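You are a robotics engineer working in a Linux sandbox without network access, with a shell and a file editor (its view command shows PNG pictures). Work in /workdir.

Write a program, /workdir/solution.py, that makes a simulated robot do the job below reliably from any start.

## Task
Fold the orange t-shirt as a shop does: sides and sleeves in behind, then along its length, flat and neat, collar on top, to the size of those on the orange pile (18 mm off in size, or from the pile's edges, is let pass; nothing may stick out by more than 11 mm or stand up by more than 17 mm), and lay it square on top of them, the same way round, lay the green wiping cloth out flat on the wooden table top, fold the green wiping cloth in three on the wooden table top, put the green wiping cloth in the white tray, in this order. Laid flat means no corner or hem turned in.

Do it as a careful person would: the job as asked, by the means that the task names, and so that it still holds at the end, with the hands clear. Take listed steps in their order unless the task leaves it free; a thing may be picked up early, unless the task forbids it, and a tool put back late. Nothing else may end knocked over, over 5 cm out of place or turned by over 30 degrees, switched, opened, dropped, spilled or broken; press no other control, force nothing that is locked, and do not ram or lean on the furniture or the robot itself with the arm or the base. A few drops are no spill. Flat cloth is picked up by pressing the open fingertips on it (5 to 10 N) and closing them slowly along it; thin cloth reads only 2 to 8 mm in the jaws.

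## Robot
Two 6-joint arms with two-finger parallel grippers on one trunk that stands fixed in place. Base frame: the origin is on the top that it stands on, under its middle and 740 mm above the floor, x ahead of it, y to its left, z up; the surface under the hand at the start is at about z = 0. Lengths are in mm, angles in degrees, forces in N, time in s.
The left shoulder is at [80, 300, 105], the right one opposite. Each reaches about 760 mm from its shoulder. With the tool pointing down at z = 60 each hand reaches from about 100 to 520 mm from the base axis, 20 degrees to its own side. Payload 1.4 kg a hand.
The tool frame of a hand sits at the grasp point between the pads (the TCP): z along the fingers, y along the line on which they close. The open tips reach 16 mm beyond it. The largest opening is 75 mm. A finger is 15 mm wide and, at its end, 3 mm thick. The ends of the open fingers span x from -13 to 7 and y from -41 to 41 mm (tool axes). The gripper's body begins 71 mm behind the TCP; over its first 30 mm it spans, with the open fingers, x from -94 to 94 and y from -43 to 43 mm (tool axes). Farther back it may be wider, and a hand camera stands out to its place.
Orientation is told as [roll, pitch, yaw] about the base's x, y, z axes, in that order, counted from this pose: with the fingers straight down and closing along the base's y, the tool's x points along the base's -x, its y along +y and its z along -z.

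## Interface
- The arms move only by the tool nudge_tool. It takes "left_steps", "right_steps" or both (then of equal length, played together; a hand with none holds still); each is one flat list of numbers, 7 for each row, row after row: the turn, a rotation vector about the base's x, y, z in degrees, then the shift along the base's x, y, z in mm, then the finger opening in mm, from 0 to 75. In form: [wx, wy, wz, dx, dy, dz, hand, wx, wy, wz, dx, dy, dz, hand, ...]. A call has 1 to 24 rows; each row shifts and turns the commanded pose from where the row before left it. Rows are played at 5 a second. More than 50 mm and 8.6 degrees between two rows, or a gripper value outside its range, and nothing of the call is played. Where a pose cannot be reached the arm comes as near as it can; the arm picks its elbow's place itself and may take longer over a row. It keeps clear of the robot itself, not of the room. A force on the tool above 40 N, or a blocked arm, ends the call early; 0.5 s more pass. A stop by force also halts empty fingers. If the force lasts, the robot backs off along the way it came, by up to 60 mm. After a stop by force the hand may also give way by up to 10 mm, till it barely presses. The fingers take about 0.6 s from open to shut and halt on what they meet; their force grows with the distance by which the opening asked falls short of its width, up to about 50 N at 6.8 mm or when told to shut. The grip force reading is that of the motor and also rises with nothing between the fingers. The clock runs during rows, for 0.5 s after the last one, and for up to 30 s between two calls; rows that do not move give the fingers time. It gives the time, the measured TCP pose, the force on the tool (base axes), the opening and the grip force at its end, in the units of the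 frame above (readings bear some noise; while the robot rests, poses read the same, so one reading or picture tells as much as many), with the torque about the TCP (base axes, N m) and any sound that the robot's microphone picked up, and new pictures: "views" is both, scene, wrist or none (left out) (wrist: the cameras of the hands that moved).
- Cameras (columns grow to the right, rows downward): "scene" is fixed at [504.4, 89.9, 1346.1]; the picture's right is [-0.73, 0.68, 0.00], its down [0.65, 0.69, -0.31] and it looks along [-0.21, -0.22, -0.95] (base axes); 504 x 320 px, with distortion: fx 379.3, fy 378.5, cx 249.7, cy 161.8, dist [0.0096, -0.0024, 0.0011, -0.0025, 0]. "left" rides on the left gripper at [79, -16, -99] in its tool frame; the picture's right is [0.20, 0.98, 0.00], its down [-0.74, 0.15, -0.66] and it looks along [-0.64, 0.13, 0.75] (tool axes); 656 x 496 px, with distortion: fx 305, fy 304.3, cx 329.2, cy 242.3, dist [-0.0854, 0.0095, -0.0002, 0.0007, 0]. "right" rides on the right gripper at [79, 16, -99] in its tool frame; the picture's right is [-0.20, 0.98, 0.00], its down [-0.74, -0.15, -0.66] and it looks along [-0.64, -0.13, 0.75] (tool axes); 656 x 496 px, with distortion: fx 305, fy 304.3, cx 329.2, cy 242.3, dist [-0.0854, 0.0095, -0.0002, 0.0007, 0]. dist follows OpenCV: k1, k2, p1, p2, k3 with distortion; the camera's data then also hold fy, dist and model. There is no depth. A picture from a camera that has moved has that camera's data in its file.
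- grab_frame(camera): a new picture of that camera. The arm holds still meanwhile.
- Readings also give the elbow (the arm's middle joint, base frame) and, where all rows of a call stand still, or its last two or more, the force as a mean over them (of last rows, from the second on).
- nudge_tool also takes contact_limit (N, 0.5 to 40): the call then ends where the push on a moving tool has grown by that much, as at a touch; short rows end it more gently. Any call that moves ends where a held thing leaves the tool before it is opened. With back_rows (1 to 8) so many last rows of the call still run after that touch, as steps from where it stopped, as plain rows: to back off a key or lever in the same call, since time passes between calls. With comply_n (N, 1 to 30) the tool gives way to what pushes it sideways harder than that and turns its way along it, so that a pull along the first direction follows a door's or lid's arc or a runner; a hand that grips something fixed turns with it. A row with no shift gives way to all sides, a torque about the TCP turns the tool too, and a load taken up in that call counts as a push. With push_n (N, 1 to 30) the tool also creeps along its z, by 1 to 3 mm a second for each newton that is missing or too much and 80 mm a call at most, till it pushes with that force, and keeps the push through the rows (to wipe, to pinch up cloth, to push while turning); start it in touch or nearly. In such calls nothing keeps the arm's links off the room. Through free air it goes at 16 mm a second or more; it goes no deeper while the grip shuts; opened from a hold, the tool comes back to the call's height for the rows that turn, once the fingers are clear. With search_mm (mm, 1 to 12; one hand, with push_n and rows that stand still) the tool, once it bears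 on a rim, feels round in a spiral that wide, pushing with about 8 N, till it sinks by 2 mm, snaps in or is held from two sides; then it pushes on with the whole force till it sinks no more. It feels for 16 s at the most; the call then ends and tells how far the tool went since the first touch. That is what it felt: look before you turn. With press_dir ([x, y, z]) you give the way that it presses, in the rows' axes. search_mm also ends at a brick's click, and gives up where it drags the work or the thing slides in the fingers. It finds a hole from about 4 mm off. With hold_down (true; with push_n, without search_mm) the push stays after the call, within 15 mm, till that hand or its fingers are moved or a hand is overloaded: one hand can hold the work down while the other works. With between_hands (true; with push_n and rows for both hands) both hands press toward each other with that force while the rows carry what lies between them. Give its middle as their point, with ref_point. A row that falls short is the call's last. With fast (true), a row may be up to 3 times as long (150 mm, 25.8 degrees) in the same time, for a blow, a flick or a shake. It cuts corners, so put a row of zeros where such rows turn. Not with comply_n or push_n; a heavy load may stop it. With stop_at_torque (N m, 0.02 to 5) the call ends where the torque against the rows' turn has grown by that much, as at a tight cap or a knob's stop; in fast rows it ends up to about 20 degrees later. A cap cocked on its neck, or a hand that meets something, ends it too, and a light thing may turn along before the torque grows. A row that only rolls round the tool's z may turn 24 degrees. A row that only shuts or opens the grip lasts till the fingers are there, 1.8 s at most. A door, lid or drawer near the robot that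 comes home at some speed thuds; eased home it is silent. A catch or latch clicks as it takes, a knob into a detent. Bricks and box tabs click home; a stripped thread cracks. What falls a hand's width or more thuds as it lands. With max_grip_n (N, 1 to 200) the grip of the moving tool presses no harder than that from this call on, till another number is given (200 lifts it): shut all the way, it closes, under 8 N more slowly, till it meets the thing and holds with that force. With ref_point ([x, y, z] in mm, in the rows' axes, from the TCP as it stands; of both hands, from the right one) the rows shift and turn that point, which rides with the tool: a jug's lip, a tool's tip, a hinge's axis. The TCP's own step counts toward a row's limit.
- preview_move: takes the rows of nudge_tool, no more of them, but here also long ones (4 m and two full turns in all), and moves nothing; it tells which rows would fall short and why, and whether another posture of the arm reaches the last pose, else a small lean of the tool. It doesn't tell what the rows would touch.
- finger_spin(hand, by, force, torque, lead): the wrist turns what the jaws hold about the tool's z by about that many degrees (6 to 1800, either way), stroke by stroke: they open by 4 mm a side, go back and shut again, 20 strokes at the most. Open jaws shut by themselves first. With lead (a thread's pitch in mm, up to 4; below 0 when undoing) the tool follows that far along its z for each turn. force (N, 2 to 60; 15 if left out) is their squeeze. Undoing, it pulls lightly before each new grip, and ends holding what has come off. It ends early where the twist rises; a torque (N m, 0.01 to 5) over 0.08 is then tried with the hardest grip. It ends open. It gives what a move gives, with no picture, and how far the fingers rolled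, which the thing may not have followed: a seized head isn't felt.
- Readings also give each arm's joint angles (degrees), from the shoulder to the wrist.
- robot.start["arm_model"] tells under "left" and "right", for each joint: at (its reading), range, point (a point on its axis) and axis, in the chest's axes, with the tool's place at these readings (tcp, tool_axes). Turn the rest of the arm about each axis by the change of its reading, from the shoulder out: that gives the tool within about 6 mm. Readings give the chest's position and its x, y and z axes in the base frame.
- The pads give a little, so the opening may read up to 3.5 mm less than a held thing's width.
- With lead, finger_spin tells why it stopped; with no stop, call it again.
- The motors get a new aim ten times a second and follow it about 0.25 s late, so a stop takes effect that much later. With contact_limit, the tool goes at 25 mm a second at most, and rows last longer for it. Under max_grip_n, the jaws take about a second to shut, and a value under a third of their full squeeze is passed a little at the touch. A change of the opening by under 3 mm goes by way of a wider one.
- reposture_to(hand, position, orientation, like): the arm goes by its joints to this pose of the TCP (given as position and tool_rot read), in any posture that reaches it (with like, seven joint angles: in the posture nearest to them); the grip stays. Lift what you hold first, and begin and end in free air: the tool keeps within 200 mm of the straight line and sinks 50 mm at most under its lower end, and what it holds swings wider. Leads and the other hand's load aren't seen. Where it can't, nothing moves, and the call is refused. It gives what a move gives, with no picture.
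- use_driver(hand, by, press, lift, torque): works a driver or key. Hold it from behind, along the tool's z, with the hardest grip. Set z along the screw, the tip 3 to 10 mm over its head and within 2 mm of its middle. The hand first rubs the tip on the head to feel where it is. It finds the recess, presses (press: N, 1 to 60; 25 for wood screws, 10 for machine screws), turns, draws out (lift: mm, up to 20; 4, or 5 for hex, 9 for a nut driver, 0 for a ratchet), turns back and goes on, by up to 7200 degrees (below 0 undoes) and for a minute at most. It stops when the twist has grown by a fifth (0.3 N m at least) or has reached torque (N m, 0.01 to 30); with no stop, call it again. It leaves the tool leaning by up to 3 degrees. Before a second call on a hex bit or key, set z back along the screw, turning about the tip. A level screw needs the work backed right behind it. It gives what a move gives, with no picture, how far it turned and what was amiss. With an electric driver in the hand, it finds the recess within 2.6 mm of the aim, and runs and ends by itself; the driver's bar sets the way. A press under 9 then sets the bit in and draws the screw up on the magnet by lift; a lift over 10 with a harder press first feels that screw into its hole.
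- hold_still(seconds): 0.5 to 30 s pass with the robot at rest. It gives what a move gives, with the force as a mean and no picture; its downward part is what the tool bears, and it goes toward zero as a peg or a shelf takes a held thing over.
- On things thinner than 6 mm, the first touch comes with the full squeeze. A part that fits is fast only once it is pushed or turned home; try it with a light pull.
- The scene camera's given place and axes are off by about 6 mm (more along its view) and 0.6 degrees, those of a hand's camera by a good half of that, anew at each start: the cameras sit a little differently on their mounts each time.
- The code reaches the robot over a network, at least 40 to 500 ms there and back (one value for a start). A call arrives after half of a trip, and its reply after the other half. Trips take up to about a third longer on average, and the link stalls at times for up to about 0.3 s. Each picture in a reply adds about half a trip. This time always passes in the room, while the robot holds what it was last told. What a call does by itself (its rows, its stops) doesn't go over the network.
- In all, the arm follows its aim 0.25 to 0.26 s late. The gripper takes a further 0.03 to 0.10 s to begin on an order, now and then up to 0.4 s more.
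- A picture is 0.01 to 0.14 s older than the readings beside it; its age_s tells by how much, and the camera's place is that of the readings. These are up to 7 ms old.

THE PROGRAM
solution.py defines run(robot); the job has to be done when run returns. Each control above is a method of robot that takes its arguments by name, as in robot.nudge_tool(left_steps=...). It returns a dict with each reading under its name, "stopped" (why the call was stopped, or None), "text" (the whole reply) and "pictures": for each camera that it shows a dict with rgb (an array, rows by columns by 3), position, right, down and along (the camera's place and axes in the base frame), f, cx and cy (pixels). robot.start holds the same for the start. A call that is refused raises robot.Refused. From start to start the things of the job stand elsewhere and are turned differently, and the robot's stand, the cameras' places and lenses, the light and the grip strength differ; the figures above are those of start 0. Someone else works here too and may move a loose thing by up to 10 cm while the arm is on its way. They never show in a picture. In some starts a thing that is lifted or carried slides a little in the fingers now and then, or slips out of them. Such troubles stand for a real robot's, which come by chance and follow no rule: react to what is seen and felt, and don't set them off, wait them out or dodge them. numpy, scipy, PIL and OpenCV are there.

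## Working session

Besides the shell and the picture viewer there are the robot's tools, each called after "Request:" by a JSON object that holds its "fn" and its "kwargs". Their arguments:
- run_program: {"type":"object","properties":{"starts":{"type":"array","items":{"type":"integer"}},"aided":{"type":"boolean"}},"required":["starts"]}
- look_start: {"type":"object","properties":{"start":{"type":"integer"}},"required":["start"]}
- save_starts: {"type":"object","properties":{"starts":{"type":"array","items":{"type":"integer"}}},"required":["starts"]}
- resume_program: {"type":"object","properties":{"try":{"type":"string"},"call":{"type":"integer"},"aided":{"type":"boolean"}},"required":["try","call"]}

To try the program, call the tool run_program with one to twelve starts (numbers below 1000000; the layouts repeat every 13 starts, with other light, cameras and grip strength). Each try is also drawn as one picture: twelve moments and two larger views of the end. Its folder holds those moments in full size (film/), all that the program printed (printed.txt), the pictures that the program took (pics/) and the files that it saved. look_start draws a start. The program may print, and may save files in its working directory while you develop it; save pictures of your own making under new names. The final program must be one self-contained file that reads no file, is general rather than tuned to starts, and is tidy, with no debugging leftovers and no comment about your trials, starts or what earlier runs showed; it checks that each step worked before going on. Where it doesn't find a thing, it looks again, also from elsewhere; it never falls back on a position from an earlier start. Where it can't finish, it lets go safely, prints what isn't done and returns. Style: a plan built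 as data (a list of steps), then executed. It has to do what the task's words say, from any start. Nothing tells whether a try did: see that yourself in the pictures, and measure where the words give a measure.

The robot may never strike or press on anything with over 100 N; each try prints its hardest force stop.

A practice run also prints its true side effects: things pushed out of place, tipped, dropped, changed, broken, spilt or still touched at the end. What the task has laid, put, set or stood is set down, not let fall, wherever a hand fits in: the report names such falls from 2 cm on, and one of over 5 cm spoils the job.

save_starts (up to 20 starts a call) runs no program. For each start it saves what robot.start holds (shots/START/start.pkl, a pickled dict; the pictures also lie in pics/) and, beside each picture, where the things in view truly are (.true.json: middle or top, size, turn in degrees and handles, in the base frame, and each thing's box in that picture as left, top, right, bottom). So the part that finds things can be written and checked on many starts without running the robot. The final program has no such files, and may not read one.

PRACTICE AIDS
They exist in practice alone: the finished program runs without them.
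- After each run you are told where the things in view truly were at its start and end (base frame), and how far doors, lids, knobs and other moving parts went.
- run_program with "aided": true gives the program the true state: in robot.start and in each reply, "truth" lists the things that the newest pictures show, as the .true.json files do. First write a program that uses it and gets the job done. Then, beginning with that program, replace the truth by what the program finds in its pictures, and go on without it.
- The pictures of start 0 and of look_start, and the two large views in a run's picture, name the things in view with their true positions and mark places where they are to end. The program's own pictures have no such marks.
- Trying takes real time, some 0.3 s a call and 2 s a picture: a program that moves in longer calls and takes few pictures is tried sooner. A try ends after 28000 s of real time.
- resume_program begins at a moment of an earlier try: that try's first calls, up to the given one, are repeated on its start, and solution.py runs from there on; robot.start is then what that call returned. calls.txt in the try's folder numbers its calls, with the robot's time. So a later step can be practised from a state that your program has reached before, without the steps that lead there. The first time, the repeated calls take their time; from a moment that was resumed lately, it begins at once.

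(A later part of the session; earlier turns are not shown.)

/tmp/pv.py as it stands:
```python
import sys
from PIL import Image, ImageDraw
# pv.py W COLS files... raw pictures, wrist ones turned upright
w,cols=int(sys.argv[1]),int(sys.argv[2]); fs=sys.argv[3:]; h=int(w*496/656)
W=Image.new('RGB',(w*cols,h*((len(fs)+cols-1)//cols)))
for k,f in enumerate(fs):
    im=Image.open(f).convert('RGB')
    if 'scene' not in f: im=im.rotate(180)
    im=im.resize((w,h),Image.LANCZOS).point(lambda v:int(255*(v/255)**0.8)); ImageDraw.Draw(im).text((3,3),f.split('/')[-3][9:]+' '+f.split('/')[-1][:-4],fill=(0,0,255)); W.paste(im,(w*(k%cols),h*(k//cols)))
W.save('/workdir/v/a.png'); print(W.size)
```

```bash
cd /workdir; ls runs/024_start3/pics | grep -E "png" | tr '\n' ' ' | cut -c1-1500; echo; ls runs/024_start4/pics | grep png | head -24 | tr '\n' ' '; python /tmp/pv.py 400 4 runs/024_start10/pics/{217,224,232,240}_left.png $(ls runs/024_start3/pics/*right.png | sed -n 4,7p) $(ls runs/024_start4/pics/*left.png | sed -n 2,5p)
```

```text
000_left.png 000_right.png 000_scene.png 002_scene.png 012_scene.png 014_right.png 026_scene.png 029_right.png 041_scene.png 043_left.png 062_scene.png 064_right.png 073_right.png 081_right.png 090_right.png 103_scene.png 105_right.png 118_scene.png 121_right.png 132_scene.png 136_right.png 146_scene.png 149_right.png 159_scene.png 161_left.png 180_scene.png 182_right.png 200_scene.png 204_scene.png 206_right.png 216_scene.png 219_right.png 229_scene.png 232_right.png 242_scene.png 244_left.png 258_scene.png 260_right.png 275_scene.png 280_scene.png 282_left.png 283_right.png 297_scene.png 301_scene.png 303_left.png 304_right.png 311_left.png 319_left.png 326_left.png 337_scene.png 339_left.png 340_right.png 347_left.png 362_scene.png 366_scene.png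 368_left.png 369_right.png 

000_left.png 000_right.png 000_scene.png 002_scene.png 012_scene.png 014_right.png 026_scene.png 030_right.png 041_scene.png 043_left.png 052_left.png 060_left.png 069_left.png 084_scene.png 086_right.png 104_scene.png 106_left.png 107_right.png 121_scene.png 123_left.png 124_right.png 131_scene.png 132_left.png 133_right.png (1600, 906)
```

View /workdir/v/a.png

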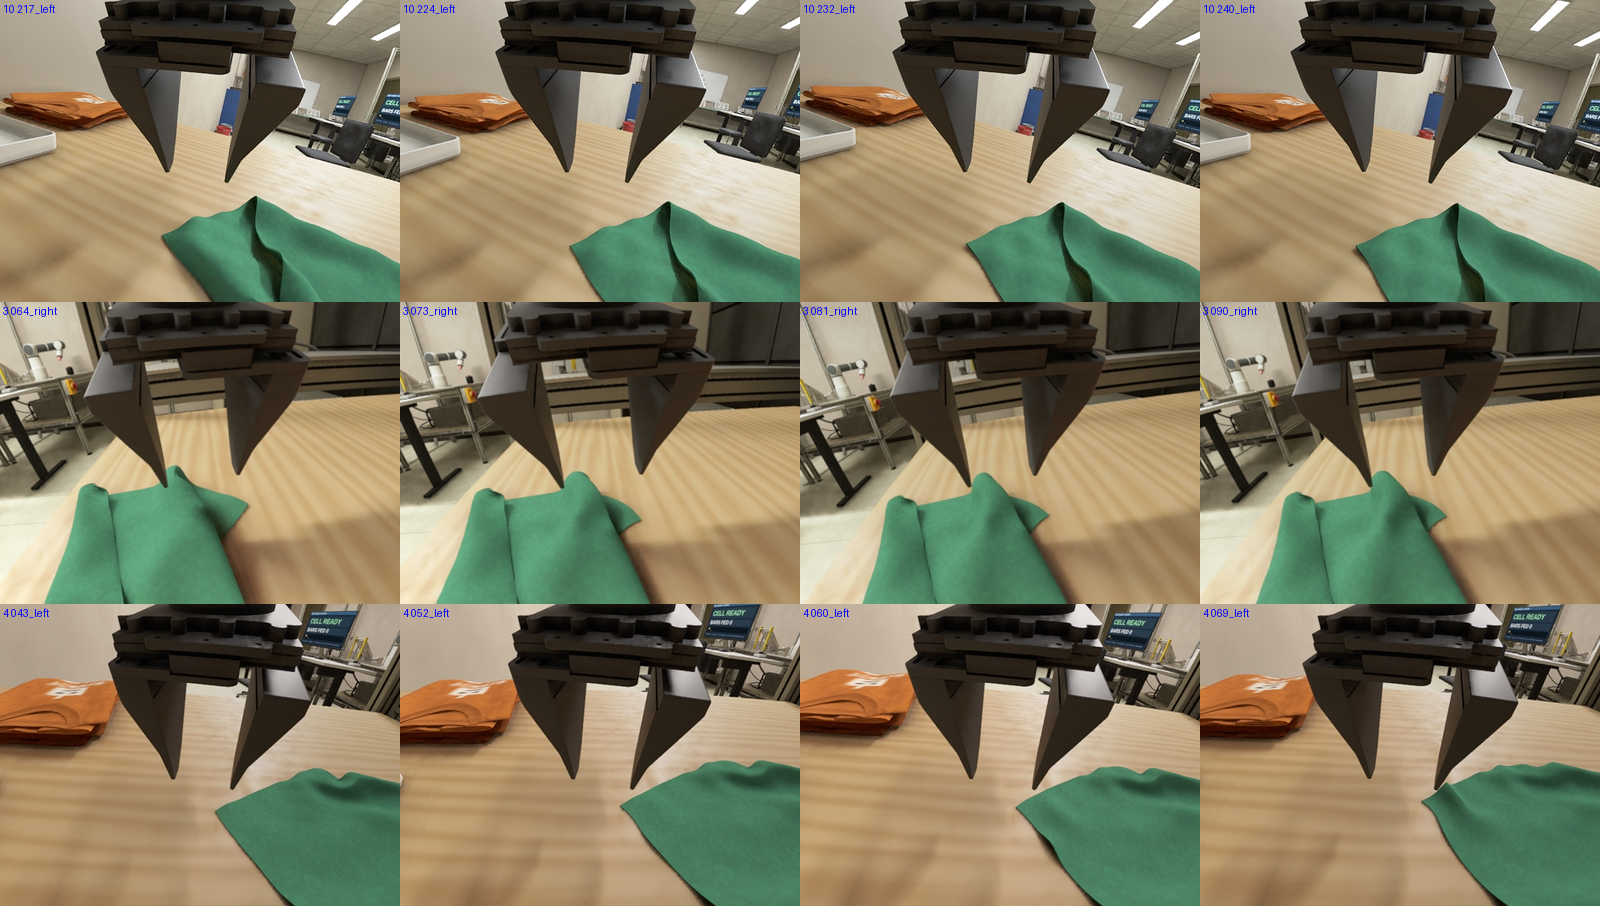

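```bash
cd /workdir; cat tools/keep.py; ls runs/022_start0 | grep w_ | tr '\n' ' '; fs=""; for s in 0 1 2 4; do for t in piletop pilenear pileside; do fs="$fs $(ls runs/022_start$s/w_*_$t.png | head -1)"; done; done; echo $fs; cat src/e15.py; ls -d runs/022*
```

```text
import sys,glob,re,os,ast
import numpy as np
from PIL import Image, ImageDraw
# keep.py RUN W starts... : for each chain of keep-holds show the pictures with true corners
run,w=sys.argv[1],int(sys.argv[2]); x0,x1,y0,y1=200,760,-620,0
box=[int(v/1.5) for v in (450-y1,760-x1,450-y0,760-x0)]; h=int(w*(box[3]-box[1])/(box[2]-box[0])); rows=[]
for s in sys.argv[3:]:
    d=f'/workdir/runs/{run}_start{s}'; L=open(d+'/log.txt').read().splitlines()
    chain=[];T=None;pend=False;wd=''
    for l in L:
        if l.startswith('taut'): wd=l.split()[2]
        if l.startswith('TRUTH'):
            n=int(l.split()[1]); T=(n,ast.literal_eval(l[l.index('{'):]))
        if l.startswith('next'): chain.append([s,T,wd,None]); pend=True
        if l.startswith('took'): chain[-1][3]=ast.literal_eval(l[5:])
        if l.startswith('STEP') and pend:
            chain.append([s,T,wd,None]); rows.append(chain); chain=[]; pend=False
cols=int(os.environ.get('COLS',3)); per=3
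rows=rows[int(os.environ.get('SKIP',0)):][:int(os.environ.get('MAX',99))]
W=Image.new('RGB',(w*per*cols+10*cols,h*(-(-len(rows)//cols))))
for k,ch in enumerate(rows):
    for j,(s,(n,T),wd,took) in enumerate(ch[:3]):
        f=glob.glob(f'/workdir/runs/{run}_start{s}/top_{n:03d}_*.png')[0]
        im=Image.open(f).crop(box).resize((w,h),Image.LANCZOS); D=ImageDraw.Draw(im)
        D.text((3,3),f'{s} {n} w{wd} {T.get("lies_open")}',fill=(0,0,255))
        P=lambda p:((y1-p[1])/(y1-y0)*w,(x1-p[0])/(x1-x0)*h)
        for i,c in enumerate(T.get('own_corners',[])):
            x,y=P(c); D.ellipse([x-2,y-2,x+2,y+2],fill=(255,0,0)); D.text((x+3,y-5),'ABCD'[i],fill=(255,255,0))
        if took: x,y=P(took); D.ellipse([x-6,y-6,x+6,y+6],outline=(0,0,255))
        W.paste(im,((w*per+10)*(k%cols)+w*j,h*(k//cols)))
W.save('/workdir/v/a.png'); print(W.size,len(rows))
w_050_landed.png w_051_landed.png w_069_press.png w_070_press.png w_072_shut.png w_073_shut.png w_077_hang.png w_078_hang.png w_084_laid.png w_085_laid.png w_089_freed.png w_090_freed.png w_092_piletop.png w_095_pilenear.png w_098_pileside.png w_114_freed.png w_115_freed.png w_117_piletop.png w_120_pilenear.png w_123_pileside.png runs/022_start0/w_092_piletop.png runs/022_start0/w_095_pilenear.png runs/022_start0/w_098_pileside.png runs/022_start2/w_095_piletop.png runs/022_start2/w_098_pilenear.png runs/022_start2/w_101_pileside.png runs/022_start4/w_098_piletop.png runs/022_start4/w_101_pilenear.png runs/022_start4/w_104_pileside.png


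def run(robot):
    global SEE
    rig=begin(robot); n=which(robot); job=Job(); BUDGET[0]=2300
    V={0:dict(pats=10),2:dict(pats=20),4:dict(pats=15,depth=32),5:dict(pats=25,back=34),10:dict(pats=15),7:dict(pats=20,touch=PACKET._replace(force=9)),12:dict(pats=10,skews=(30,-40))}
    W={3:{},6:dict(fold_spin=False),9:dict(over=20),1:dict(fold_drop=26),11:dict(over=0)}
    if n in V:
        plan=vary(PLAN,'stack',**V[n]); log('VARIANT',V[n]); plan[5]=plan[5]._replace(act=seeing(plan[5].act),tries=1)
        left=execute(plan[:6],rig,job); log('LEFT',[s.aim for s in left],'wall',round(time.time()-rig.robot.t0)); put_down(rig)
        if left and not job.stacked: return
    else:
        find_shirt(rig,job,3); dump(rig)
    plan=PLAN[6:]; plan[1]=plan[1]._replace(act=seeing(plan[1].act)); plan[3]=plan[3]._replace(act=seeing(plan[3].act))
    greens(rig,job,plan,[W.get(n,{})])
runs/022_start0
runs/022_start1
runs/022_start10
runs/022_start11
runs/022_start12
runs/022_start2
runs/022_start3
runs/022_start4
runs/022_start5
runs/022_start6
runs/022_start7
runs/022_start9ls: cannot access 'runs/022_start1/w_*_piletop.png': No such file or directory
ls: cannot access 'runs/022_start1/w_*_pilenear.png': No such file or directory
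ls: cannot access 'runs/022_start1/w_*_pileside.png': No such file or directory
```

```bash
cd /workdir; fs=""; for s in 0 2 10; do for t in piletop pilenear pileside; do fs="$fs $(ls runs/022_start$s/w_*_$t.png | head -1)"; done; done; python /tmp/pv.py 560 3 $fs; grep -h "TRUTH" runs/022_start10/log.txt | head -14 | cut -c1-330
```

```text
(1680, 1269)
TRUTH 2 2.2 {'centre': [441.0, -249.0, 2.0], 'top_z': 7.0, 'own_corners': [[701.0, -67.0, 2.0], [701.0, -431.0, 3.0], [314.0, -524.0, 3.0], [314.0, 26.0, 3.0]], 'lies_open': 1.0, 'neck': [217.0, -249.0, 2.0]}
TRUTH 10 16.4 {'centre': [442.0, -274.0, 5.0], 'top_z': 53.0, 'own_corners': [[699.0, -140.0, 7.0], [699.0, -431.0, 3.0], [312.0, -520.0, 2.0], [321.0, -273.0, 51.0]], 'lies_open': 0.82, 'neck': [220.0, -244.0, 2.0]}
TRUTH 12 18.2 {'centre': [441.0, -279.0, 5.0], 'top_z': 47.0, 'own_corners': [[694.0, -151.0, 12.0], [699.0, -431.0, 3.0], [312.0, -520.0, 2.0], [318.0, -293.0, 47.0]], 'lies_open': 0.79, 'neck': [220.0, -244.0, 2.0]}
TRUTH 17 25.7 {'centre': [442.0, -281.0, 4.0], 'top_z': 27.0, 'own_corners': [[693.0, -153.0, 12.0], [699.0, -431.0, 3.0], [312.0, -520.0, 2.0], [322.0, -314.0, 17.0]], 'lies_open': 0.79, 'neck': [220.0, -244.0, 2.0]}
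TRUTH 25 40.4 {'centre': [442.0, -254.0, 8.0], 'top_z': 57.0, 'own_corners': [[693.0, -153.0, 12.0], [694.0, -353.0, 9.0], [309.0, -225.0, 49.0], [324.0, -314.0, 12.0]], 'lies_open': 0.55, 'neck': [221.0, -250.0, 2.0]}
TRUTH 27 42.0 {'centre': [442.0, -251.0, 8.0], 'top_z': 57.0, 'own_corners': [[693.0, -153.0, 12.0], [691.0, -346.0, 14.0], [309.0, -215.0, 51.0], [325.0, -313.0, 12.0]], 'lies_open': 0.53, 'neck': [221.0, -249.0, 2.0]}
TRUTH 32 49.0 {'centre': [442.0, -250.0, 7.0], 'top_z': 27.0, 'own_corners': [[693.0, -153.0, 12.0], [690.0, -344.0, 15.0], [315.0, -188.0, 18.0], [326.0, -314.0, 12.0]], 'lies_open': 0.52, 'neck': [221.0, -250.0, 2.0]}
TRUTH 36 60.2 {'centre': [437.0, -198.0, 7.0], 'top_z': 26.0, 'own_corners': [[638.0, -33.0, 6.0], [700.0, -205.0, 12.0], [298.0, -182.0, 18.0], [349.0, -297.0, 12.0]], 'lies_open': 0.54, 'neck': [229.0, -270.0, 2.0]}
TRUTH 53 85.5 {'centre': [564.0, -148.0, 13.0], 'top_z': 39.0, 'own_corners': [[647.0, -35.0, 6.0], [702.0, -206.0, 11.0], [563.0, -125.0, 4.0], [609.0, -166.0, 16.0]], 'lies_open': 0.28, 'neck': [671.0, -108.0, 7.0]}
TRUTH 58 103.4 {'centre': [435.0, -176.0, 12.0], 'top_z': 38.0, 'own_corners': [[332.0, -275.0, 7.0], [309.0, -93.0, 9.0], [430.0, -200.0, 4.0], [393.0, -151.0, 16.0]], 'lies_open': 0.28, 'neck': [325.0, -195.0, 6.0]}
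TRUTH 85 137.8 {'centre': [505.0, -171.0, 179.0], 'top_z': 280.0, 'own_corners': [[466.0, -248.0, 245.0], [434.0, -99.0, 236.0], [488.0, -189.0, 156.0], [498.0, -149.0, 181.0]], 'lies_open': 0.13, 'neck': [443.0, -183.0, 226.0]}
TRUTH 89 143.6 {'centre': [693.0, 252.0, 176.0], 'top_z': 262.0, 'own_corners': [[653.0, 178.0, 199.0], [635.0, 317.0, 227.0], [677.0, 251.0, 147.0], [704.0, 263.0, 174.0]], 'lies_open': 0.13, 'neck': [648.0, 242.0, 196.0]}
TRUTH 92 149.6 {'centre': [556.0, 231.0, 57.0], 'top_z': 91.0, 'own_corners': [[467.0, 152.0, 43.0], [444.0, 300.0, 55.0], [573.0, 234.0, 47.0], [552.0, 239.0, 63.0]], 'lies_open': 0.27, 'neck': [438.0, 214.0, 54.0]}
TRUTH 97 156.1 {'centre': [557.0, 232.0, 56.0], 'top_z': 82.0, 'own_corners': [[466.0, 151.0, 43.0], [440.0, 307.0, 48.0], [574.0, 234.0, 47.0], [554.0, 239.0, 63.0]], 'lies_open': 0.28, 'neck': [439.0, 213.0, 49.0]}
```

View /workdir/v/a.png

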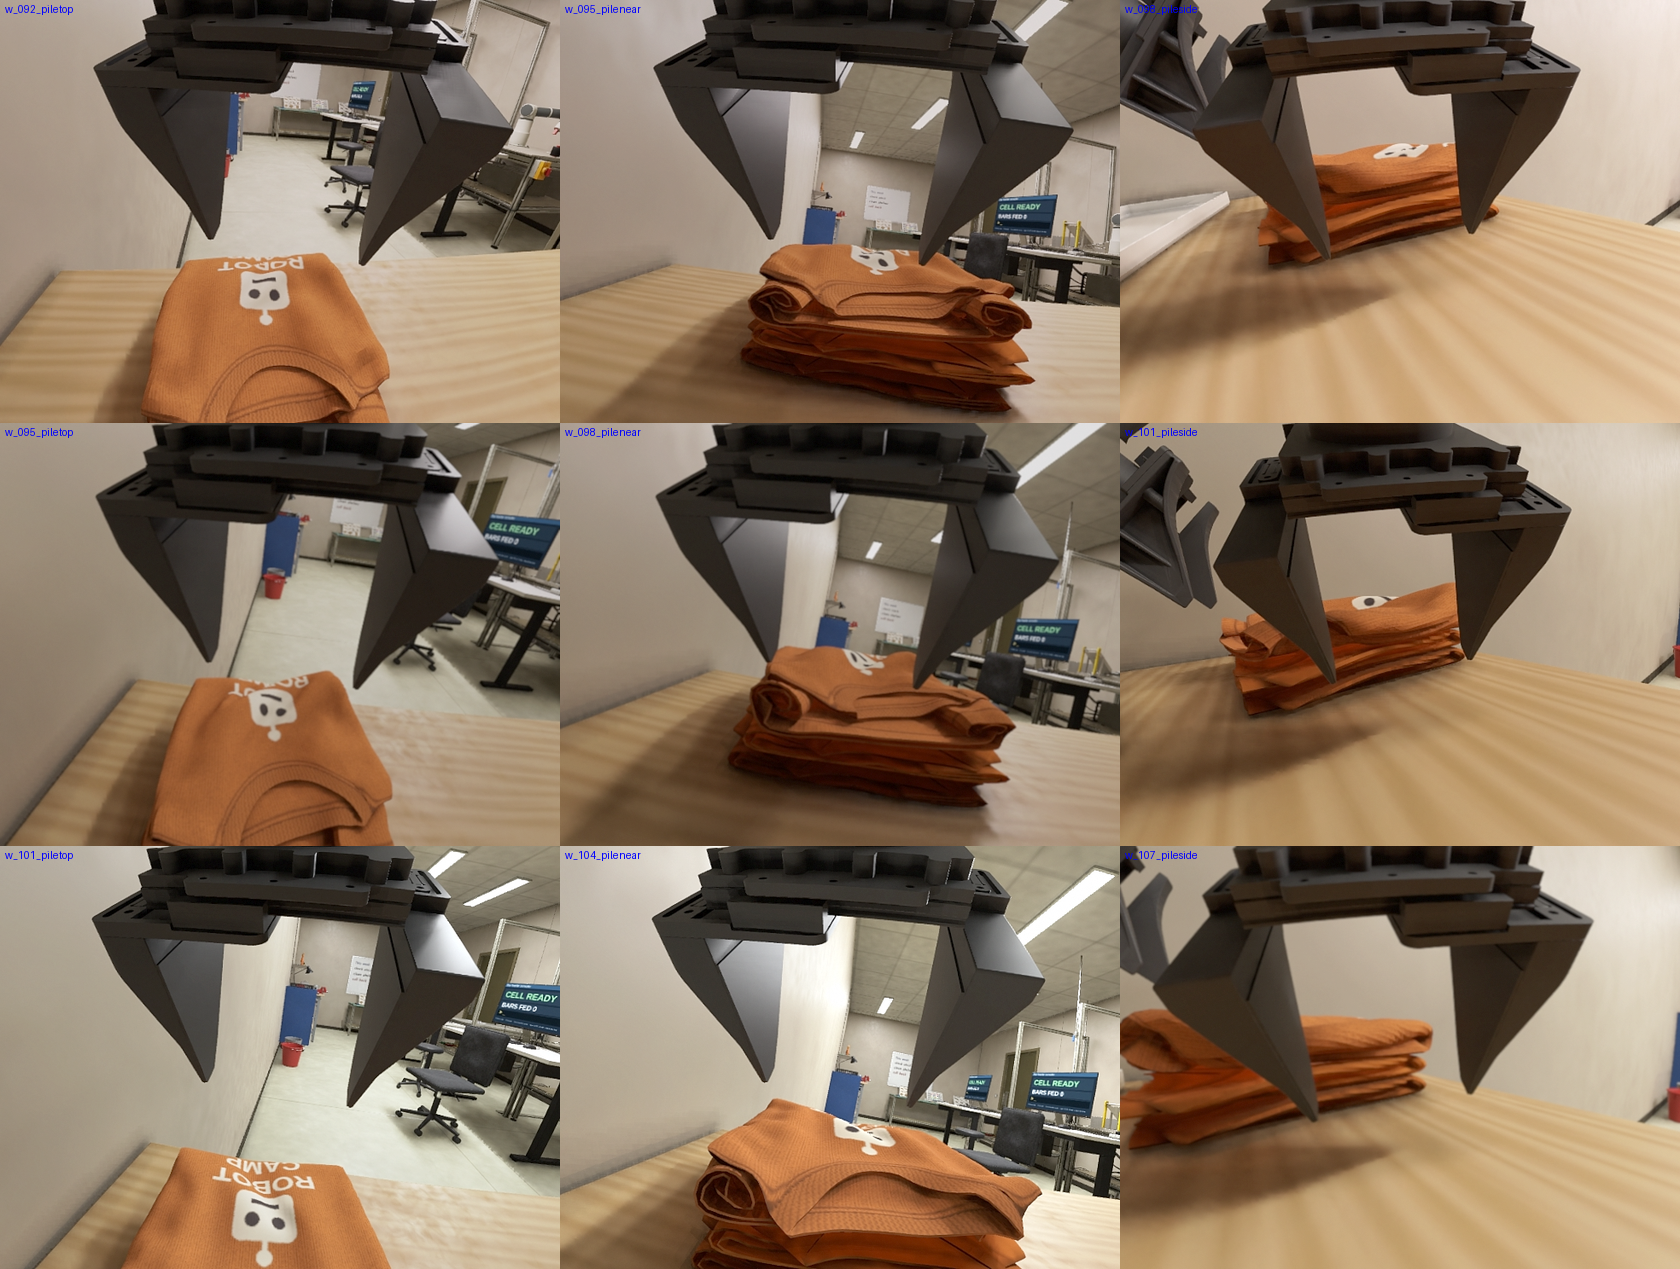

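```bash
cd /workdir; for s in 0 2 4 5 7 10 12; do echo "== $s $(grep VARIANT runs/022_start$s/log.txt | cut -c1-40)"; awk '/^ROUND/{exit} /^TRUTH/{print}' runs/022_start$s/log.txt | python3 -c "
import sys,ast
for l in sys.stdin:
    T=ast.literal_eval(l[l.index('{'):]); 
    if T['lies_open']<0.3: print(l.split()[1],T['centre'],T['top_z'],T['own_corners'][:2],T['neck'])
" | cut -c1-150; done; grep patted runs/022_start10/log.txt | cut -c1-160
```

```text
== 0 VARIANT {'pats': 10}
53 [593.0, -133.0, 13.0] 45.0 [[717.0, -46.0, 7.0], [715.0, -227.0, 11.0]] [700.0, -124.0, 6.0]
58 [473.0, -173.0, 12.0] 41.0 [[361.0, -278.0, 7.0], [338.0, -98.0, 8.0]] [370.0, -199.0, 6.0]
76 [537.0, -170.0, 180.0] 287.0 [[491.0, -235.0, 267.0], [461.0, -100.0, 244.0]] [492.0, -181.0, 233.0]
80 [724.0, 102.0, 176.0] 285.0 [[662.0, 52.0, 260.0], [680.0, 178.0, 206.0]] [678.0, 108.0, 246.0]
83 [573.0, 136.0, 56.0] 87.0 [[453.0, 71.0, 66.0], [458.0, 221.0, 66.0]] [463.0, 133.0, 47.0]
88 [573.0, 136.0, 55.0] 82.0 [[449.0, 71.0, 50.0], [453.0, 222.0, 49.0]] [463.0, 133.0, 47.0]
105 [570.0, 133.0, 54.0] 81.0 [[443.0, 70.0, 49.0], [452.0, 221.0, 47.0]] [460.0, 130.0, 47.0]
109 [572.0, 138.0, 54.0] 90.0 [[444.0, 68.0, 49.0], [452.0, 220.0, 47.0]] [464.0, 140.0, 47.0]
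113 [574.0, 137.0, 54.0] 84.0 [[446.0, 68.0, 49.0], [455.0, 220.0, 48.0]] [466.0, 139.0, 47.0]
126 [574.0, 137.0, 54.0] 84.0 [[446.0, 68.0, 49.0], [455.0, 220.0, 48.0]] [466.0, 139.0, 47.0]
== 2 VARIANT {'pats': 20}
55 [564.0, -157.0, 12.0] 44.0 [[686.0, -67.0, 7.0], [701.0, -231.0, 12.0]] [663.0, -124.0, 6.0]
60 [466.0, -170.0, 12.0] 44.0 [[337.0, -255.0, 7.0], [333.0, -88.0, 8.0]] [368.0, -199.0, 6.0]
78 [523.0, -171.0, 176.0] 292.0 [[473.0, -226.0, 270.0], [463.0, -98.0, 244.0]] [489.0, -185.0, 247.0]
82 [707.0, 229.0, 133.0] 229.0 [[681.0, 178.0, 202.0], [644.0, 286.0, 195.0]] [681.0, 200.0, 208.0]
86 [593.0, 216.0, 57.0] 93.0 [[486.0, 148.0, 67.0], [464.0, 281.0, 67.0]] [497.0, 187.0, 52.0]
91 [593.0, 215.0, 56.0] 90.0 [[475.0, 144.0, 48.0], [460.0, 290.0, 49.0]] [498.0, 187.0, 48.0]
108 [586.0, 217.0, 54.0] 88.0 [[463.0, 150.0, 48.0], [457.0, 294.0, 47.0]] [489.0, 189.0, 47.0]
== 4 VARIANT {'pats': 15, 'depth': 32}
50 [570.0, -167.0, 13.0] 42.0 [[674.0, -77.0, 7.0], [705.0, -236.0, 11.0]] [679.0, -136.0, 6.0]
55 [448.0, -185.0, 12.0] 39.0 [[334.0, -269.0, 7.0], [318.0, -104.0, 9.0]] [338.0, -208.0, 6.0]
82 [523.0, -177.0, 185.0] 277.0 [[474.0, -246.0, 220.0], [434.0, -111.0, 232.0]] [451.0, -190.0, 232.0]
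86 [737.0, 148.0, 168.0] 244.0 [[697.0, 90.0, 172.0], [674.0, 204.0, 212.0]] [691.0, 147.0, 182.0]
89 [571.0, 141.0, 55.0] 84.0 [[489.0, 72.0, 43.0], [456.0, 212.0, 61.0]] [454.0, 129.0, 60.0]
94 [571.0, 141.0, 55.0] 78.0 [[488.0, 72.0, 43.0], [450.0, 217.0, 49.0]] [453.0, 127.0, 49.0]
111 [574.0, 138.0, 54.0] 91.0 [[478.0, 62.0, 43.0], [446.0, 216.0, 43.0]] [490.0, 101.0, 58.0]
115 [576.0, 137.0, 54.0] 91.0 [[477.0, 60.0, 43.0], [447.0, 214.0, 44.0]] [489.0, 102.0, 57.0]
119 [581.0, 137.0, 53.0] 90.0 [[480.0, 61.0, 43.0], [451.0, 215.0, 47.0]] [493.0, 103.0, 57.0]
132 [581.0, 137.0, 53.0] 90.0 [[480.0, 61.0, 43.0], [451.0, 215.0, 47.0]] [493.0, 103.0, 57.0]
== 5 VARIANT {'pats': 25, 'back': 34}
50 [566.0, -158.0, 12.0] 35.0 [[651.0, -42.0, 6.0], [699.0, -218.0, 7.0]] [675.0, -124.0, 7.0]
55 [439.0, -166.0, 12.0] 34.0 [[328.0, -260.0, 6.0], [320.0, -78.0, 7.0]] [326.0, -172.0, 6.0]
73 [490.0, -174.0, 162.0] 264.0 [[455.0, -244.0, 237.0], [433.0, -100.0, 234.0]] [438.0, -170.0, 219.0]
77 [724.0, 190.0, 148.0] 252.0 [[717.0, 120.0, 183.0], [659.0, 234.0, 226.0]] [687.0, 182.0, 201.0]
80 [569.0, 159.0, 55.0] 80.0 [[475.0, 71.0, 53.0], [438.0, 208.0, 48.0]] [452.0, 137.0, 50.0]
85 [569.0, 159.0, 55.0] 80.0 [[475.0, 71.0, 52.0], [437.0, 209.0, 49.0]] [452.0, 136.0, 50.0]
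102 [562.0, 160.0, 54.0] 78.0 [[467.0, 72.0, 51.0], [430.0, 213.0, 47.0]] [443.0, 137.0, 50.0]
107 [561.0, 184.0, 51.0] 75.0 [[466.0, 93.0, 51.0], [431.0, 234.0, 30.0]] [442.0, 162.0, 50.0]
111 [569.0, 187.0, 50.0] 73.0 [[473.0, 95.0, 51.0], [437.0, 237.0, 32.0]] [451.0, 166.0, 49.0]
124 [569.0, 187.0, 50.0] 73.0 [[473.0, 95.0, 51.0], [437.0, 237.0, 32.0]] [451.0, 166.0, 49.0]
== 7 VARIANT {'pats': 20, 'touch': Touch(outs
50 [562.0, -151.0, 13.0] 44.0 [[643.0, -32.0, 6.0], [701.0, -201.0, 9.0]] [673.0, -120.0, 7.0]
55 [455.0, -163.0, 13.0] 38.0 [[357.0, -276.0, 7.0], [320.0, -99.0, 7.0]] [345.0, -181.0, 6.0]
== 10 VARIANT {'pats': 15}
53 [564.0, -148.0, 13.0] 39.0 [[647.0, -35.0, 6.0], [702.0, -206.0, 11.0]] [671.0, -108.0, 7.0]
58 [435.0, -176.0, 12.0] 38.0 [[332.0, -275.0, 7.0], [309.0, -93.0, 9.0]] [325.0, -195.0, 6.0]
85 [505.0, -171.0, 179.0] 280.0 [[466.0, -248.0, 245.0], [434.0, -99.0, 236.0]] [443.0, -183.0, 226.0]
89 [693.0, 252.0, 176.0] 262.0 [[653.0, 178.0, 199.0], [635.0, 317.0, 227.0]] [648.0, 242.0, 196.0]
92 [556.0, 231.0, 57.0] 91.0 [[467.0, 152.0, 43.0], [444.0, 300.0, 55.0]] [438.0, 214.0, 54.0]
97 [557.0, 232.0, 56.0] 82.0 [[466.0, 151.0, 43.0], [440.0, 307.0, 48.0]] [439.0, 213.0, 49.0]
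114 [556.0, 228.0, 55.0] 79.0 [[463.0, 150.0, 44.0], [440.0, 302.0, 47.0]] [439.0, 208.0, 47.0]
118 [558.0, 228.0, 54.0] 74.0 [[465.0, 149.0, 44.0], [442.0, 302.0, 47.0]] [441.0, 208.0, 47.0]
122 [566.0, 228.0, 54.0] 73.0 [[471.0, 149.0, 45.0], [449.0, 303.0, 47.0]] [448.0, 208.0, 48.0]
135 [566.0, 228.0, 54.0] 73.0 [[471.0, 149.0, 45.0], [449.0, 303.0, 47.0]] [448.0, 208.0, 48.0]
== 12 VARIANT {'pats': 10, 'skews': (30, -40)}
53 [565.0, -149.0, 13.0] 42.0 [[666.0, -52.0, 6.0], [690.0, -229.0, 7.0]] [683.0, -130.0, 8.0]
58 [450.0, -166.0, 12.0] 39.0 [[344.0, -262.0, 6.0], [329.0, -82.0, 6.0]] [335.0, -184.0, 7.0]
95 [522.0, -163.0, 172.0] 263.0 [[468.0, -242.0, 213.0], [452.0, -93.0, 226.0]] [448.0, -172.0, 199.0]
99 [701.0, 258.0, 161.0] 244.0 [[654.0, 190.0, 162.0], [641.0, 320.0, 207.0]] [659.0, 253.0, 159.0]
102 [549.0, 237.0, 55.0] 89.0 [[450.0, 160.0, 43.0], [444.0, 307.0, 63.0]] [427.0, 229.0, 49.0]
108 [549.0, 238.0, 54.0] 73.0 [[447.0, 160.0, 43.0], [434.0, 319.0, 44.0]] [426.0, 230.0, 49.0]
125 [549.0, 237.0, 53.0] 73.0 [[444.0, 160.0, 43.0], [434.0, 318.0, 44.0]] [427.0, 229.0, 49.0]
129 [551.0, 241.0, 53.0] 70.0 [[445.0, 164.0, 44.0], [435.0, 322.0, 41.0]] [429.0, 234.0, 49.0]
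133 [556.0, 242.0, 52.0] 70.0 [[449.0, 164.0, 44.0], [440.0, 322.0, 43.0]] [435.0, 235.0, 49.0]
147 [556.0, 242.0, 52.0] 70.0 [[449.0, 164.0, 44.0], [440.0, 322.0, 43.0]] [435.0, 235.0, 49.0]
113 patted   t=185.9 |l [556.4 140.7 110.6] err[-0.6 -1.4 -5.2] rot[ 0.   0.5 -0.3] F[ 1.4 -0.5  0.5] w18.6 
117 patted   t=196.9 |l [640.2 314.2 111.1] err[-3.2 -1.5 -5.9] rot[-0.2  1.1 -0.2] F[ 2.  -0.9  0.1] w18.6 
121 patted   t=205.9 |l [654.6 198.5  96.6] err[ -3.5   2.5 -21. ] rot[ 0.5  2.1 -0.3] F[-2.1 -0.7 -0.5] w18.6 
```

```bash
cd /workdir; fs=""; for s in 4 5 7 12; do for t in pilenear; do fs="$fs $(ls runs/022_start$s/w_*_$t.png)"; done; for t in pileside; do fs="$fs $(ls runs/022_start$s/w_*_$t.png)"; done; done; python /tmp/pv.py 420 4 $fs
```

```text
(1680, 951)ls: cannot access 'runs/022_start7/w_*_pilenear.png': No such file or directory
ls: cannot access 'runs/022_start7/w_*_pileside.png': No such file or directory
```

View /workdir/v/a.png

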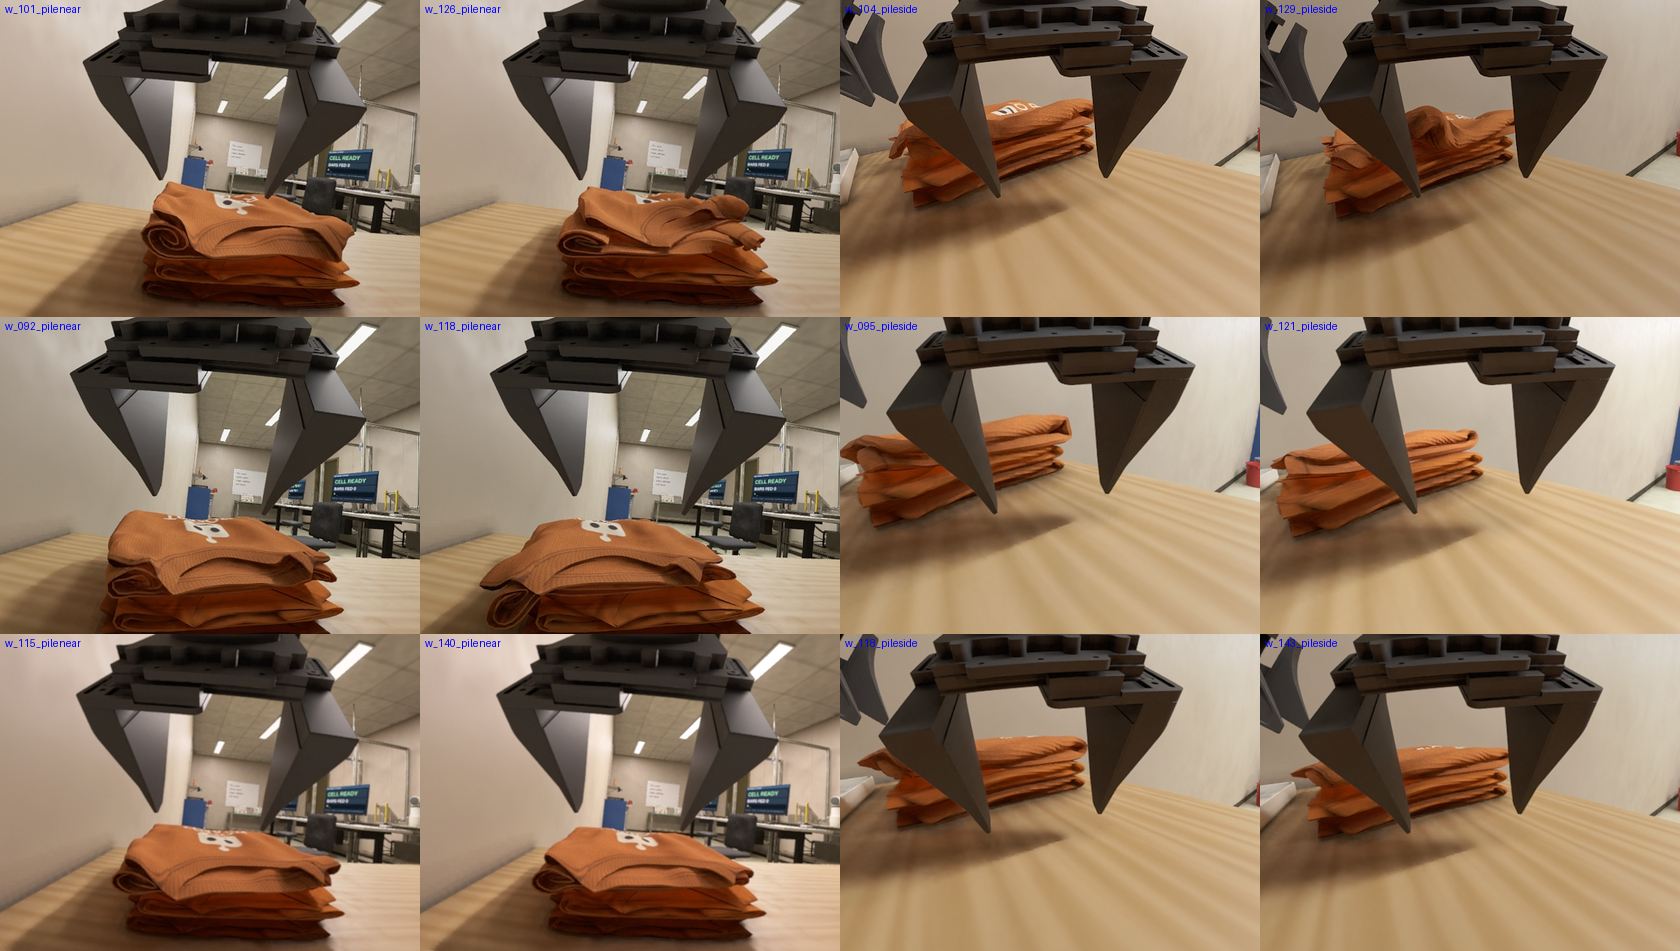

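```bash
cd /workdir; for s in 0 2 5 4; do echo "== $s"; awk '/along its length/{p=1} /^STEP turn/{exit} p' runs/022_start$s/log.txt | grep -vE "^TRUTH|above|press|held" | cut -c1-235; done; fs=""; for s in 0 2 5 4; do fs="$fs $(ls runs/022_start$s/w_*_landed.png)"; done; python /tmp/pv.py 420 4 $fs
```

```text
== 0
STEP fold the shirt along its length call 36 t 51.0
reg left [ 219.5 -135.3   47.7] pred [-18.5   4. ] 10 [-15.1  22.8  -5.1  -5.    0.5   2. ] 1.0
edge left CornerGrip [ 202.8 -131.6] [ 208.7 -129.8] bite 20 head 13 tilt (0, 5) normal 103 fit 1.0 [-15.1  22.8  -5.1  -5.    0.5   2. ]
reg right [ 269.9 -316.9   51. ] pred [-22.5   2.4] 6 [-18.    3.9  -0.4   2.   -2.3   0.5] 1.0
edge right CornerGrip [ 247.4 -320. ] [ 256.8 -315.6] bite 20 head 13 tilt (0, 0) normal -77 fit 1.0 [-18.    3.9  -0.4   2.   -2.3   0.5]
 42 shut     t=58.7 |l [ 230.6 -175.2   13.8] err[ 0.2 -4.1 24.1] rot[-2.5 -0.1 -0.2] F[-1.8  3.2  5.2] w5.0 |r [ 272.8 -307.3    2.1] err[ 3.3 -4.   5.5] rot[-0.3 -0.5 -0.1] F[ 1.5 -2.2  6.4] w4.1 
jaws {'left': array([36.1, 77.5]), 'right': array([ 40.2, -74.3])} -2.9677239402441273
 44 carry    t=64.7 |l [598.1 -68.8  59.8] err[-2.2  1.   5.9] rot[-0.4  0.5 -0.7] F[0.4 0.  0.5] w3.1 |r [ 641.3 -216.8   66.3] err[-2.5  0.2 12.5] rot[ 0.5 -0.8  0.4] F[-1.1 -0.6  1.1] w3.8 
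hem {'left': 26.828035989044565, 'right': -12.3387219327345}
 47 carry    t=66.4 |l [644.5 -62.8  50.4] err[-5.2 -4.9  5. ] rot[-0.4  0.2 -1.2] F[-4.7  1.5 -0.6] w3.1 |r [ 665.7 -212.2   43.9] err[-0.5 -0.  15.2] rot[ 0.2 -1.3  0.2] F[-0.4 -0.5  1. ] w3.8 
 48 settled  t=67.3 |l [656.4 -58.9  48.5] err[-4.5 -3.8  3.1] rot[-0.2  0.2 -0.7] F[ 1.2 -1.  -0.2] w3.1 |r [ 665.6 -212.3   41.3] err[-1.1 -0.2 12.6] rot[ 0.3 -1.1  0.2] F[-1.2 -1.   1.1] w3.8 
 49 free     t=69.4 |l [690.  -48.7  78.7] err[ -5.7  -1.7 -21.5] rot[ 1.1  2.  -0.8] F[ 4.9 -2.3  0.1] w29.8 |r [ 693.6 -227.5   64.2] err[ -3.6   3.5 -19.5] rot[0.2 1.8 0.9] F[-1.7  1.2 -0.2] w30.5 
packet [ 583. -132.] 1.8 247 214 0.96
packet [ 583. -132.] 1.8 247 214 0.96
== 2
STEP fold the shirt along its length call 36 t 51.8
reg left [ 205.4 -184.    53. ] pred [-9.6  5.1] 10 [ 2.4 31.8 -6.3 -5.3 -0.8 -0.2] 1.0
edge left CornerGrip [ 198.9 -175.6] None bite 20 head 18 tilt (0, 10) normal 108 fit 1.0 [ 2.4 31.8 -6.3 -5.3 -0.8 -0.2]
reg right [ 267.2 -356.    52.5] pred [-8.3  3.5] 6 [-3.1  1.8 -1.6  2.1 -2.4  1. ] 0.97
edge right CornerGrip [ 257.4 -356.7] [ 267.3 -351. ] bite 20 head 18 tilt (0, 0) normal -72 fit 0.97 [-3.1  1.8 -1.6  2.1 -2.4  1. ]
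 42 shut     t=59.8 |l [ 203.6 -225.9   13.8] err[-1.6 -4.8 26.5] rot[-2.7  0.2 -0.4] F[-1.6  3.8  4.2] w3.9 |r [ 270.7 -339.3    3.2] err[ 4.2 -5.6  6.7] rot[-1.  -0.9 -0.3] F[ 1.9 -3.   5.7] w2.5 
jaws {'left': array([30. , 79.3]), 'right': array([ 41.2, -68.6])} 0.7103661984616281
 44 carry    t=66.0 |l [576.7 -91.9  63.2] err[-3.4 -6.6 10.1] rot[-1.4 -0.6 -1. ] F[-5.   3.4 -0.6] w3.9 |r [ 630.8 -220.    62.3] err[-3.9  3.6  8.4] rot[0.8 0.1 1. ] F[-0.1  0.6  0.9] w2.3 
hem {'left': None, 'right': -12.120878190813755}
 47 carry    t=67.8 |l [597.  -89.5  48.6] err[ -1.4 -11.   20.3] rot[-2.2 -2.  -1.4] F[-5.1  1.7  0.9] w3.9 |r [ 648.  -217.5   34.8] err[-2.9  1.7  6.1] rot[ 0.7 -0.   0.6] F[-2.9  0.5 -1.4] w2.3 
 48 settled  t=68.6 |l [613.6 -89.2  58.3] err[  1.7 -15.1  30. ] rot[-3.  -3.1 -1.1] F[-4.7  1.7  1.9] w3.9 |r [ 649.7 -217.3   33.6] err[-3.3  1.2  4.9] rot[ 0.7 -0.   0.6] F[-2.1  0.6 -0.1] w2.3 
 49 free     t=70.6 |l [637.5 -62.7  56.7] err[ -8.6   0.3 -26.5] rot[ 1.1  2.9 -0.7] F[-8.9  3.6 -3.6] w29.7 |r [ 681.7 -231.7   65.9] err[ -3.3   3.1 -17.8] rot[0.3 2.2 0.9] F[-2.6  0.2 -1.2] w29.8 
packet [ 567.8 -150.1] 11.3 254 211 0.95
packet [ 567.8 -150.1] 11.3 254 211 0.95
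== 5
STEP fold the shirt along its length call 33 t 55.2
reg left [ 217.1 -175.3   44.8] pred [11.5  1.9] 10 [21.3  8.1 -5.  -3.3 -3.   3. ] 0.96
edge left CornerGrip [ 222.8 -166.5] None bite 20 head 19 tilt (0, 10) normal 109 fit 0.96 [21.3  8.1 -5.  -3.3 -3.   3. ]
reg right [ 272.7 -359.9   52.5] pred [13.7  7.9] 7 [13.9 10.7  0.5  1.   2.1  2.5] 0.98
edge right CornerGrip [ 287.  -355.2] [ 292.4 -349.2] bite 20 head 19 tilt (0, 0) normal -71 fit 0.98 [13.9 10.7  0.5  1.   2.1  2.5]
 39 shut     t=64.2 |l [ 206.9 -187.8    9.9] err[ 1.1 -2.1 20.6] rot[-2.   0.1  0. ] F[-1.7  4.   4.2] w3.4 |r [ 276.3 -344.     1.8] err[ 1.3 -3.5  5.5] rot[-0.2  0.3 -0.3] F[ 0.5 -1.2  4.7] w4.9 
jaws {'left': array([30. , 81.4]), 'right': array([ 37.1, -74. ])} -3.9412341096305568
 41 carry    t=70.5 |l [576.2 -56.3  55.3] err[-3.3  1.6  1.6] rot[-0.2  0.9 -0.3] F[-2.   0.7  0. ] w1.9 |r [ 638.8 -214.5   59.8] err[ 0.1 -2.4  5.9] rot[ 0.2 -0.3  0.2] F[-1.7  0.6 -0.7] w4.7 
hem {'left': -6.014063426695884, 'right': -5.805163336223785}
 44 carry    t=72.3 |l [598.8 -53.   37.9] err[-4.6 -3.2  9.3] rot[-0.8 -0.3 -0.6] F[-1.8  0.7  0.7] w1.9 |r [ 658.5 -204.9   33.5] err[-2.1 -0.5  4.8] rot[ 0.7 -0.2 -0.1] F[-4.3  0.3  0.6] w4.7 
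 45 settled  t=73.4 |l [612.9 -49.8  35.7] err[-3.5 -4.3  7.1] rot[-0.8 -0.4 -0.3] F[-0.6 -1.2  0. ] w1.9 |r [ 663.2 -204.6   36.4] err[ 0.6 -0.9  7.6] rot[ 0.7 -0.8 -0.1] F[-5.6  1.   0.7] w4.7 
 46 free     t=75.5 |l [646.8 -35.   71.6] err[ -3.6  -1.2 -12.1] rot[ 0.5  1.  -0.4] F[ 4.5 -2.1  0.8] w29.6 |r [ 696.1 -215.4   84. ] err[1.1 4.2 0.2] rot[ 0.2 -0.2  0.6] F[ 3.2 -0.7  0.2] w30.4 
packet [ 586.7 -153.2] 18.4 238 216 0.98
packet [ 586.7 -153.2] 18.4 238 216 0.98
== 4
STEP fold the shirt along its length call 33 t 54.9
reg left [ 213.2 -165.5   54.3] pred [ 2.5 14.5] 10 [12.  32.2 -5.  -5.4  1.1  0.9] 0.99
edge left CornerGrip [ 215.7 -149.8] None bite 20 head 16 tilt (0, 10) normal 106 fit 0.99 [12.  32.2 -5.  -5.4  1.1  0.9]
reg right [ 268.7 -361.3   52.7] pred [ 3. 25.] 6 [ 6.3 25.4  1.8  0.1  0.8  0.5] 1.0
edge right CornerGrip [ 270.5 -341.6] [ 280.5 -338.4] bite 20 head 16 tilt (0, 0) normal -74 fit 1.0 [ 6.3 25.4  1.8  0.1  0.8  0.5]
 39 shut     t=63.9 |l [ 211.2 -201.5    9.2] err[ 1.2 -4.  20.6] rot[-2.4 -0.2 -0.2] F[-1.   3.4  3.3] w2.7 |r [ 274.2 -350.1    2.3] err[ 2.9 -5.5  6. ] rot[-0.4 -0.4  0.1] F[ 0.9 -1.7  6.4] w3.8 
jaws {'left': array([30. , 81.5]), 'right': array([ 40.4, -77.6])} -1.4003263034647802
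 41 carry    t=70.2 |l [584.2 -75.7  65. ] err[-1.6  1.2 11.6] rot[-0.7 -0.3 -0.4] F[-0.6  0.2 -0.1] w2.4 |r [ 633.8 -236.    59.8] err[-2.5 -0.4  5.9] rot[ 0.1 -0.3  0.6] F[ 1.  -0.3 -0.2] w3.3 
hem {'left': 9.8582084045604, 'right': -6.862813585158904}
 44 carry    t=72.3 |l [621.3 -69.9  42.8] err[-1.4 -3.9  8.7] rot[-0.9 -0.7 -0.9] F[-5.   2.7  0.1] w2.5 |r [ 659.  -229.    39.9] err[-0.9 -0.5 11.2] rot[-0.  -0.5  0.4] F[-0.2 -0.3  1. ] w3.3 
 45 settled  t=73.2 |l [628.5 -67.5  39.4] err[-3.8 -4.2  5.3] rot[-0.4 -0.  -0.8] F[-4.2  1.4  0.2] w2.5 |r [ 659.1 -229.2   36.4] err[-1.7 -0.9  7.6] rot[ 0.  -0.2  0.4] F[-4.3  0.7  0.2] w3.3 
 46 free     t=75.5 |l [663.8 -56.6  75.2] err[ -2.9  -3.2 -13.7] rot[ 0.7  1.3 -0.6] F[ 3.3 -1.8  0.9] w29.6 |r [ 691.5 -240.9   81.9] err[-0.8  4.9 -1.9] rot[0.2 0.2 0.7] F[ 4.6 -0.8  0.8] w30.1 
packet [ 576.9 -146. ] 15.4 244 221 0.96
packet [ 576.9 -146. ] 15.4 244 221 0.96
(1680, 634)
```

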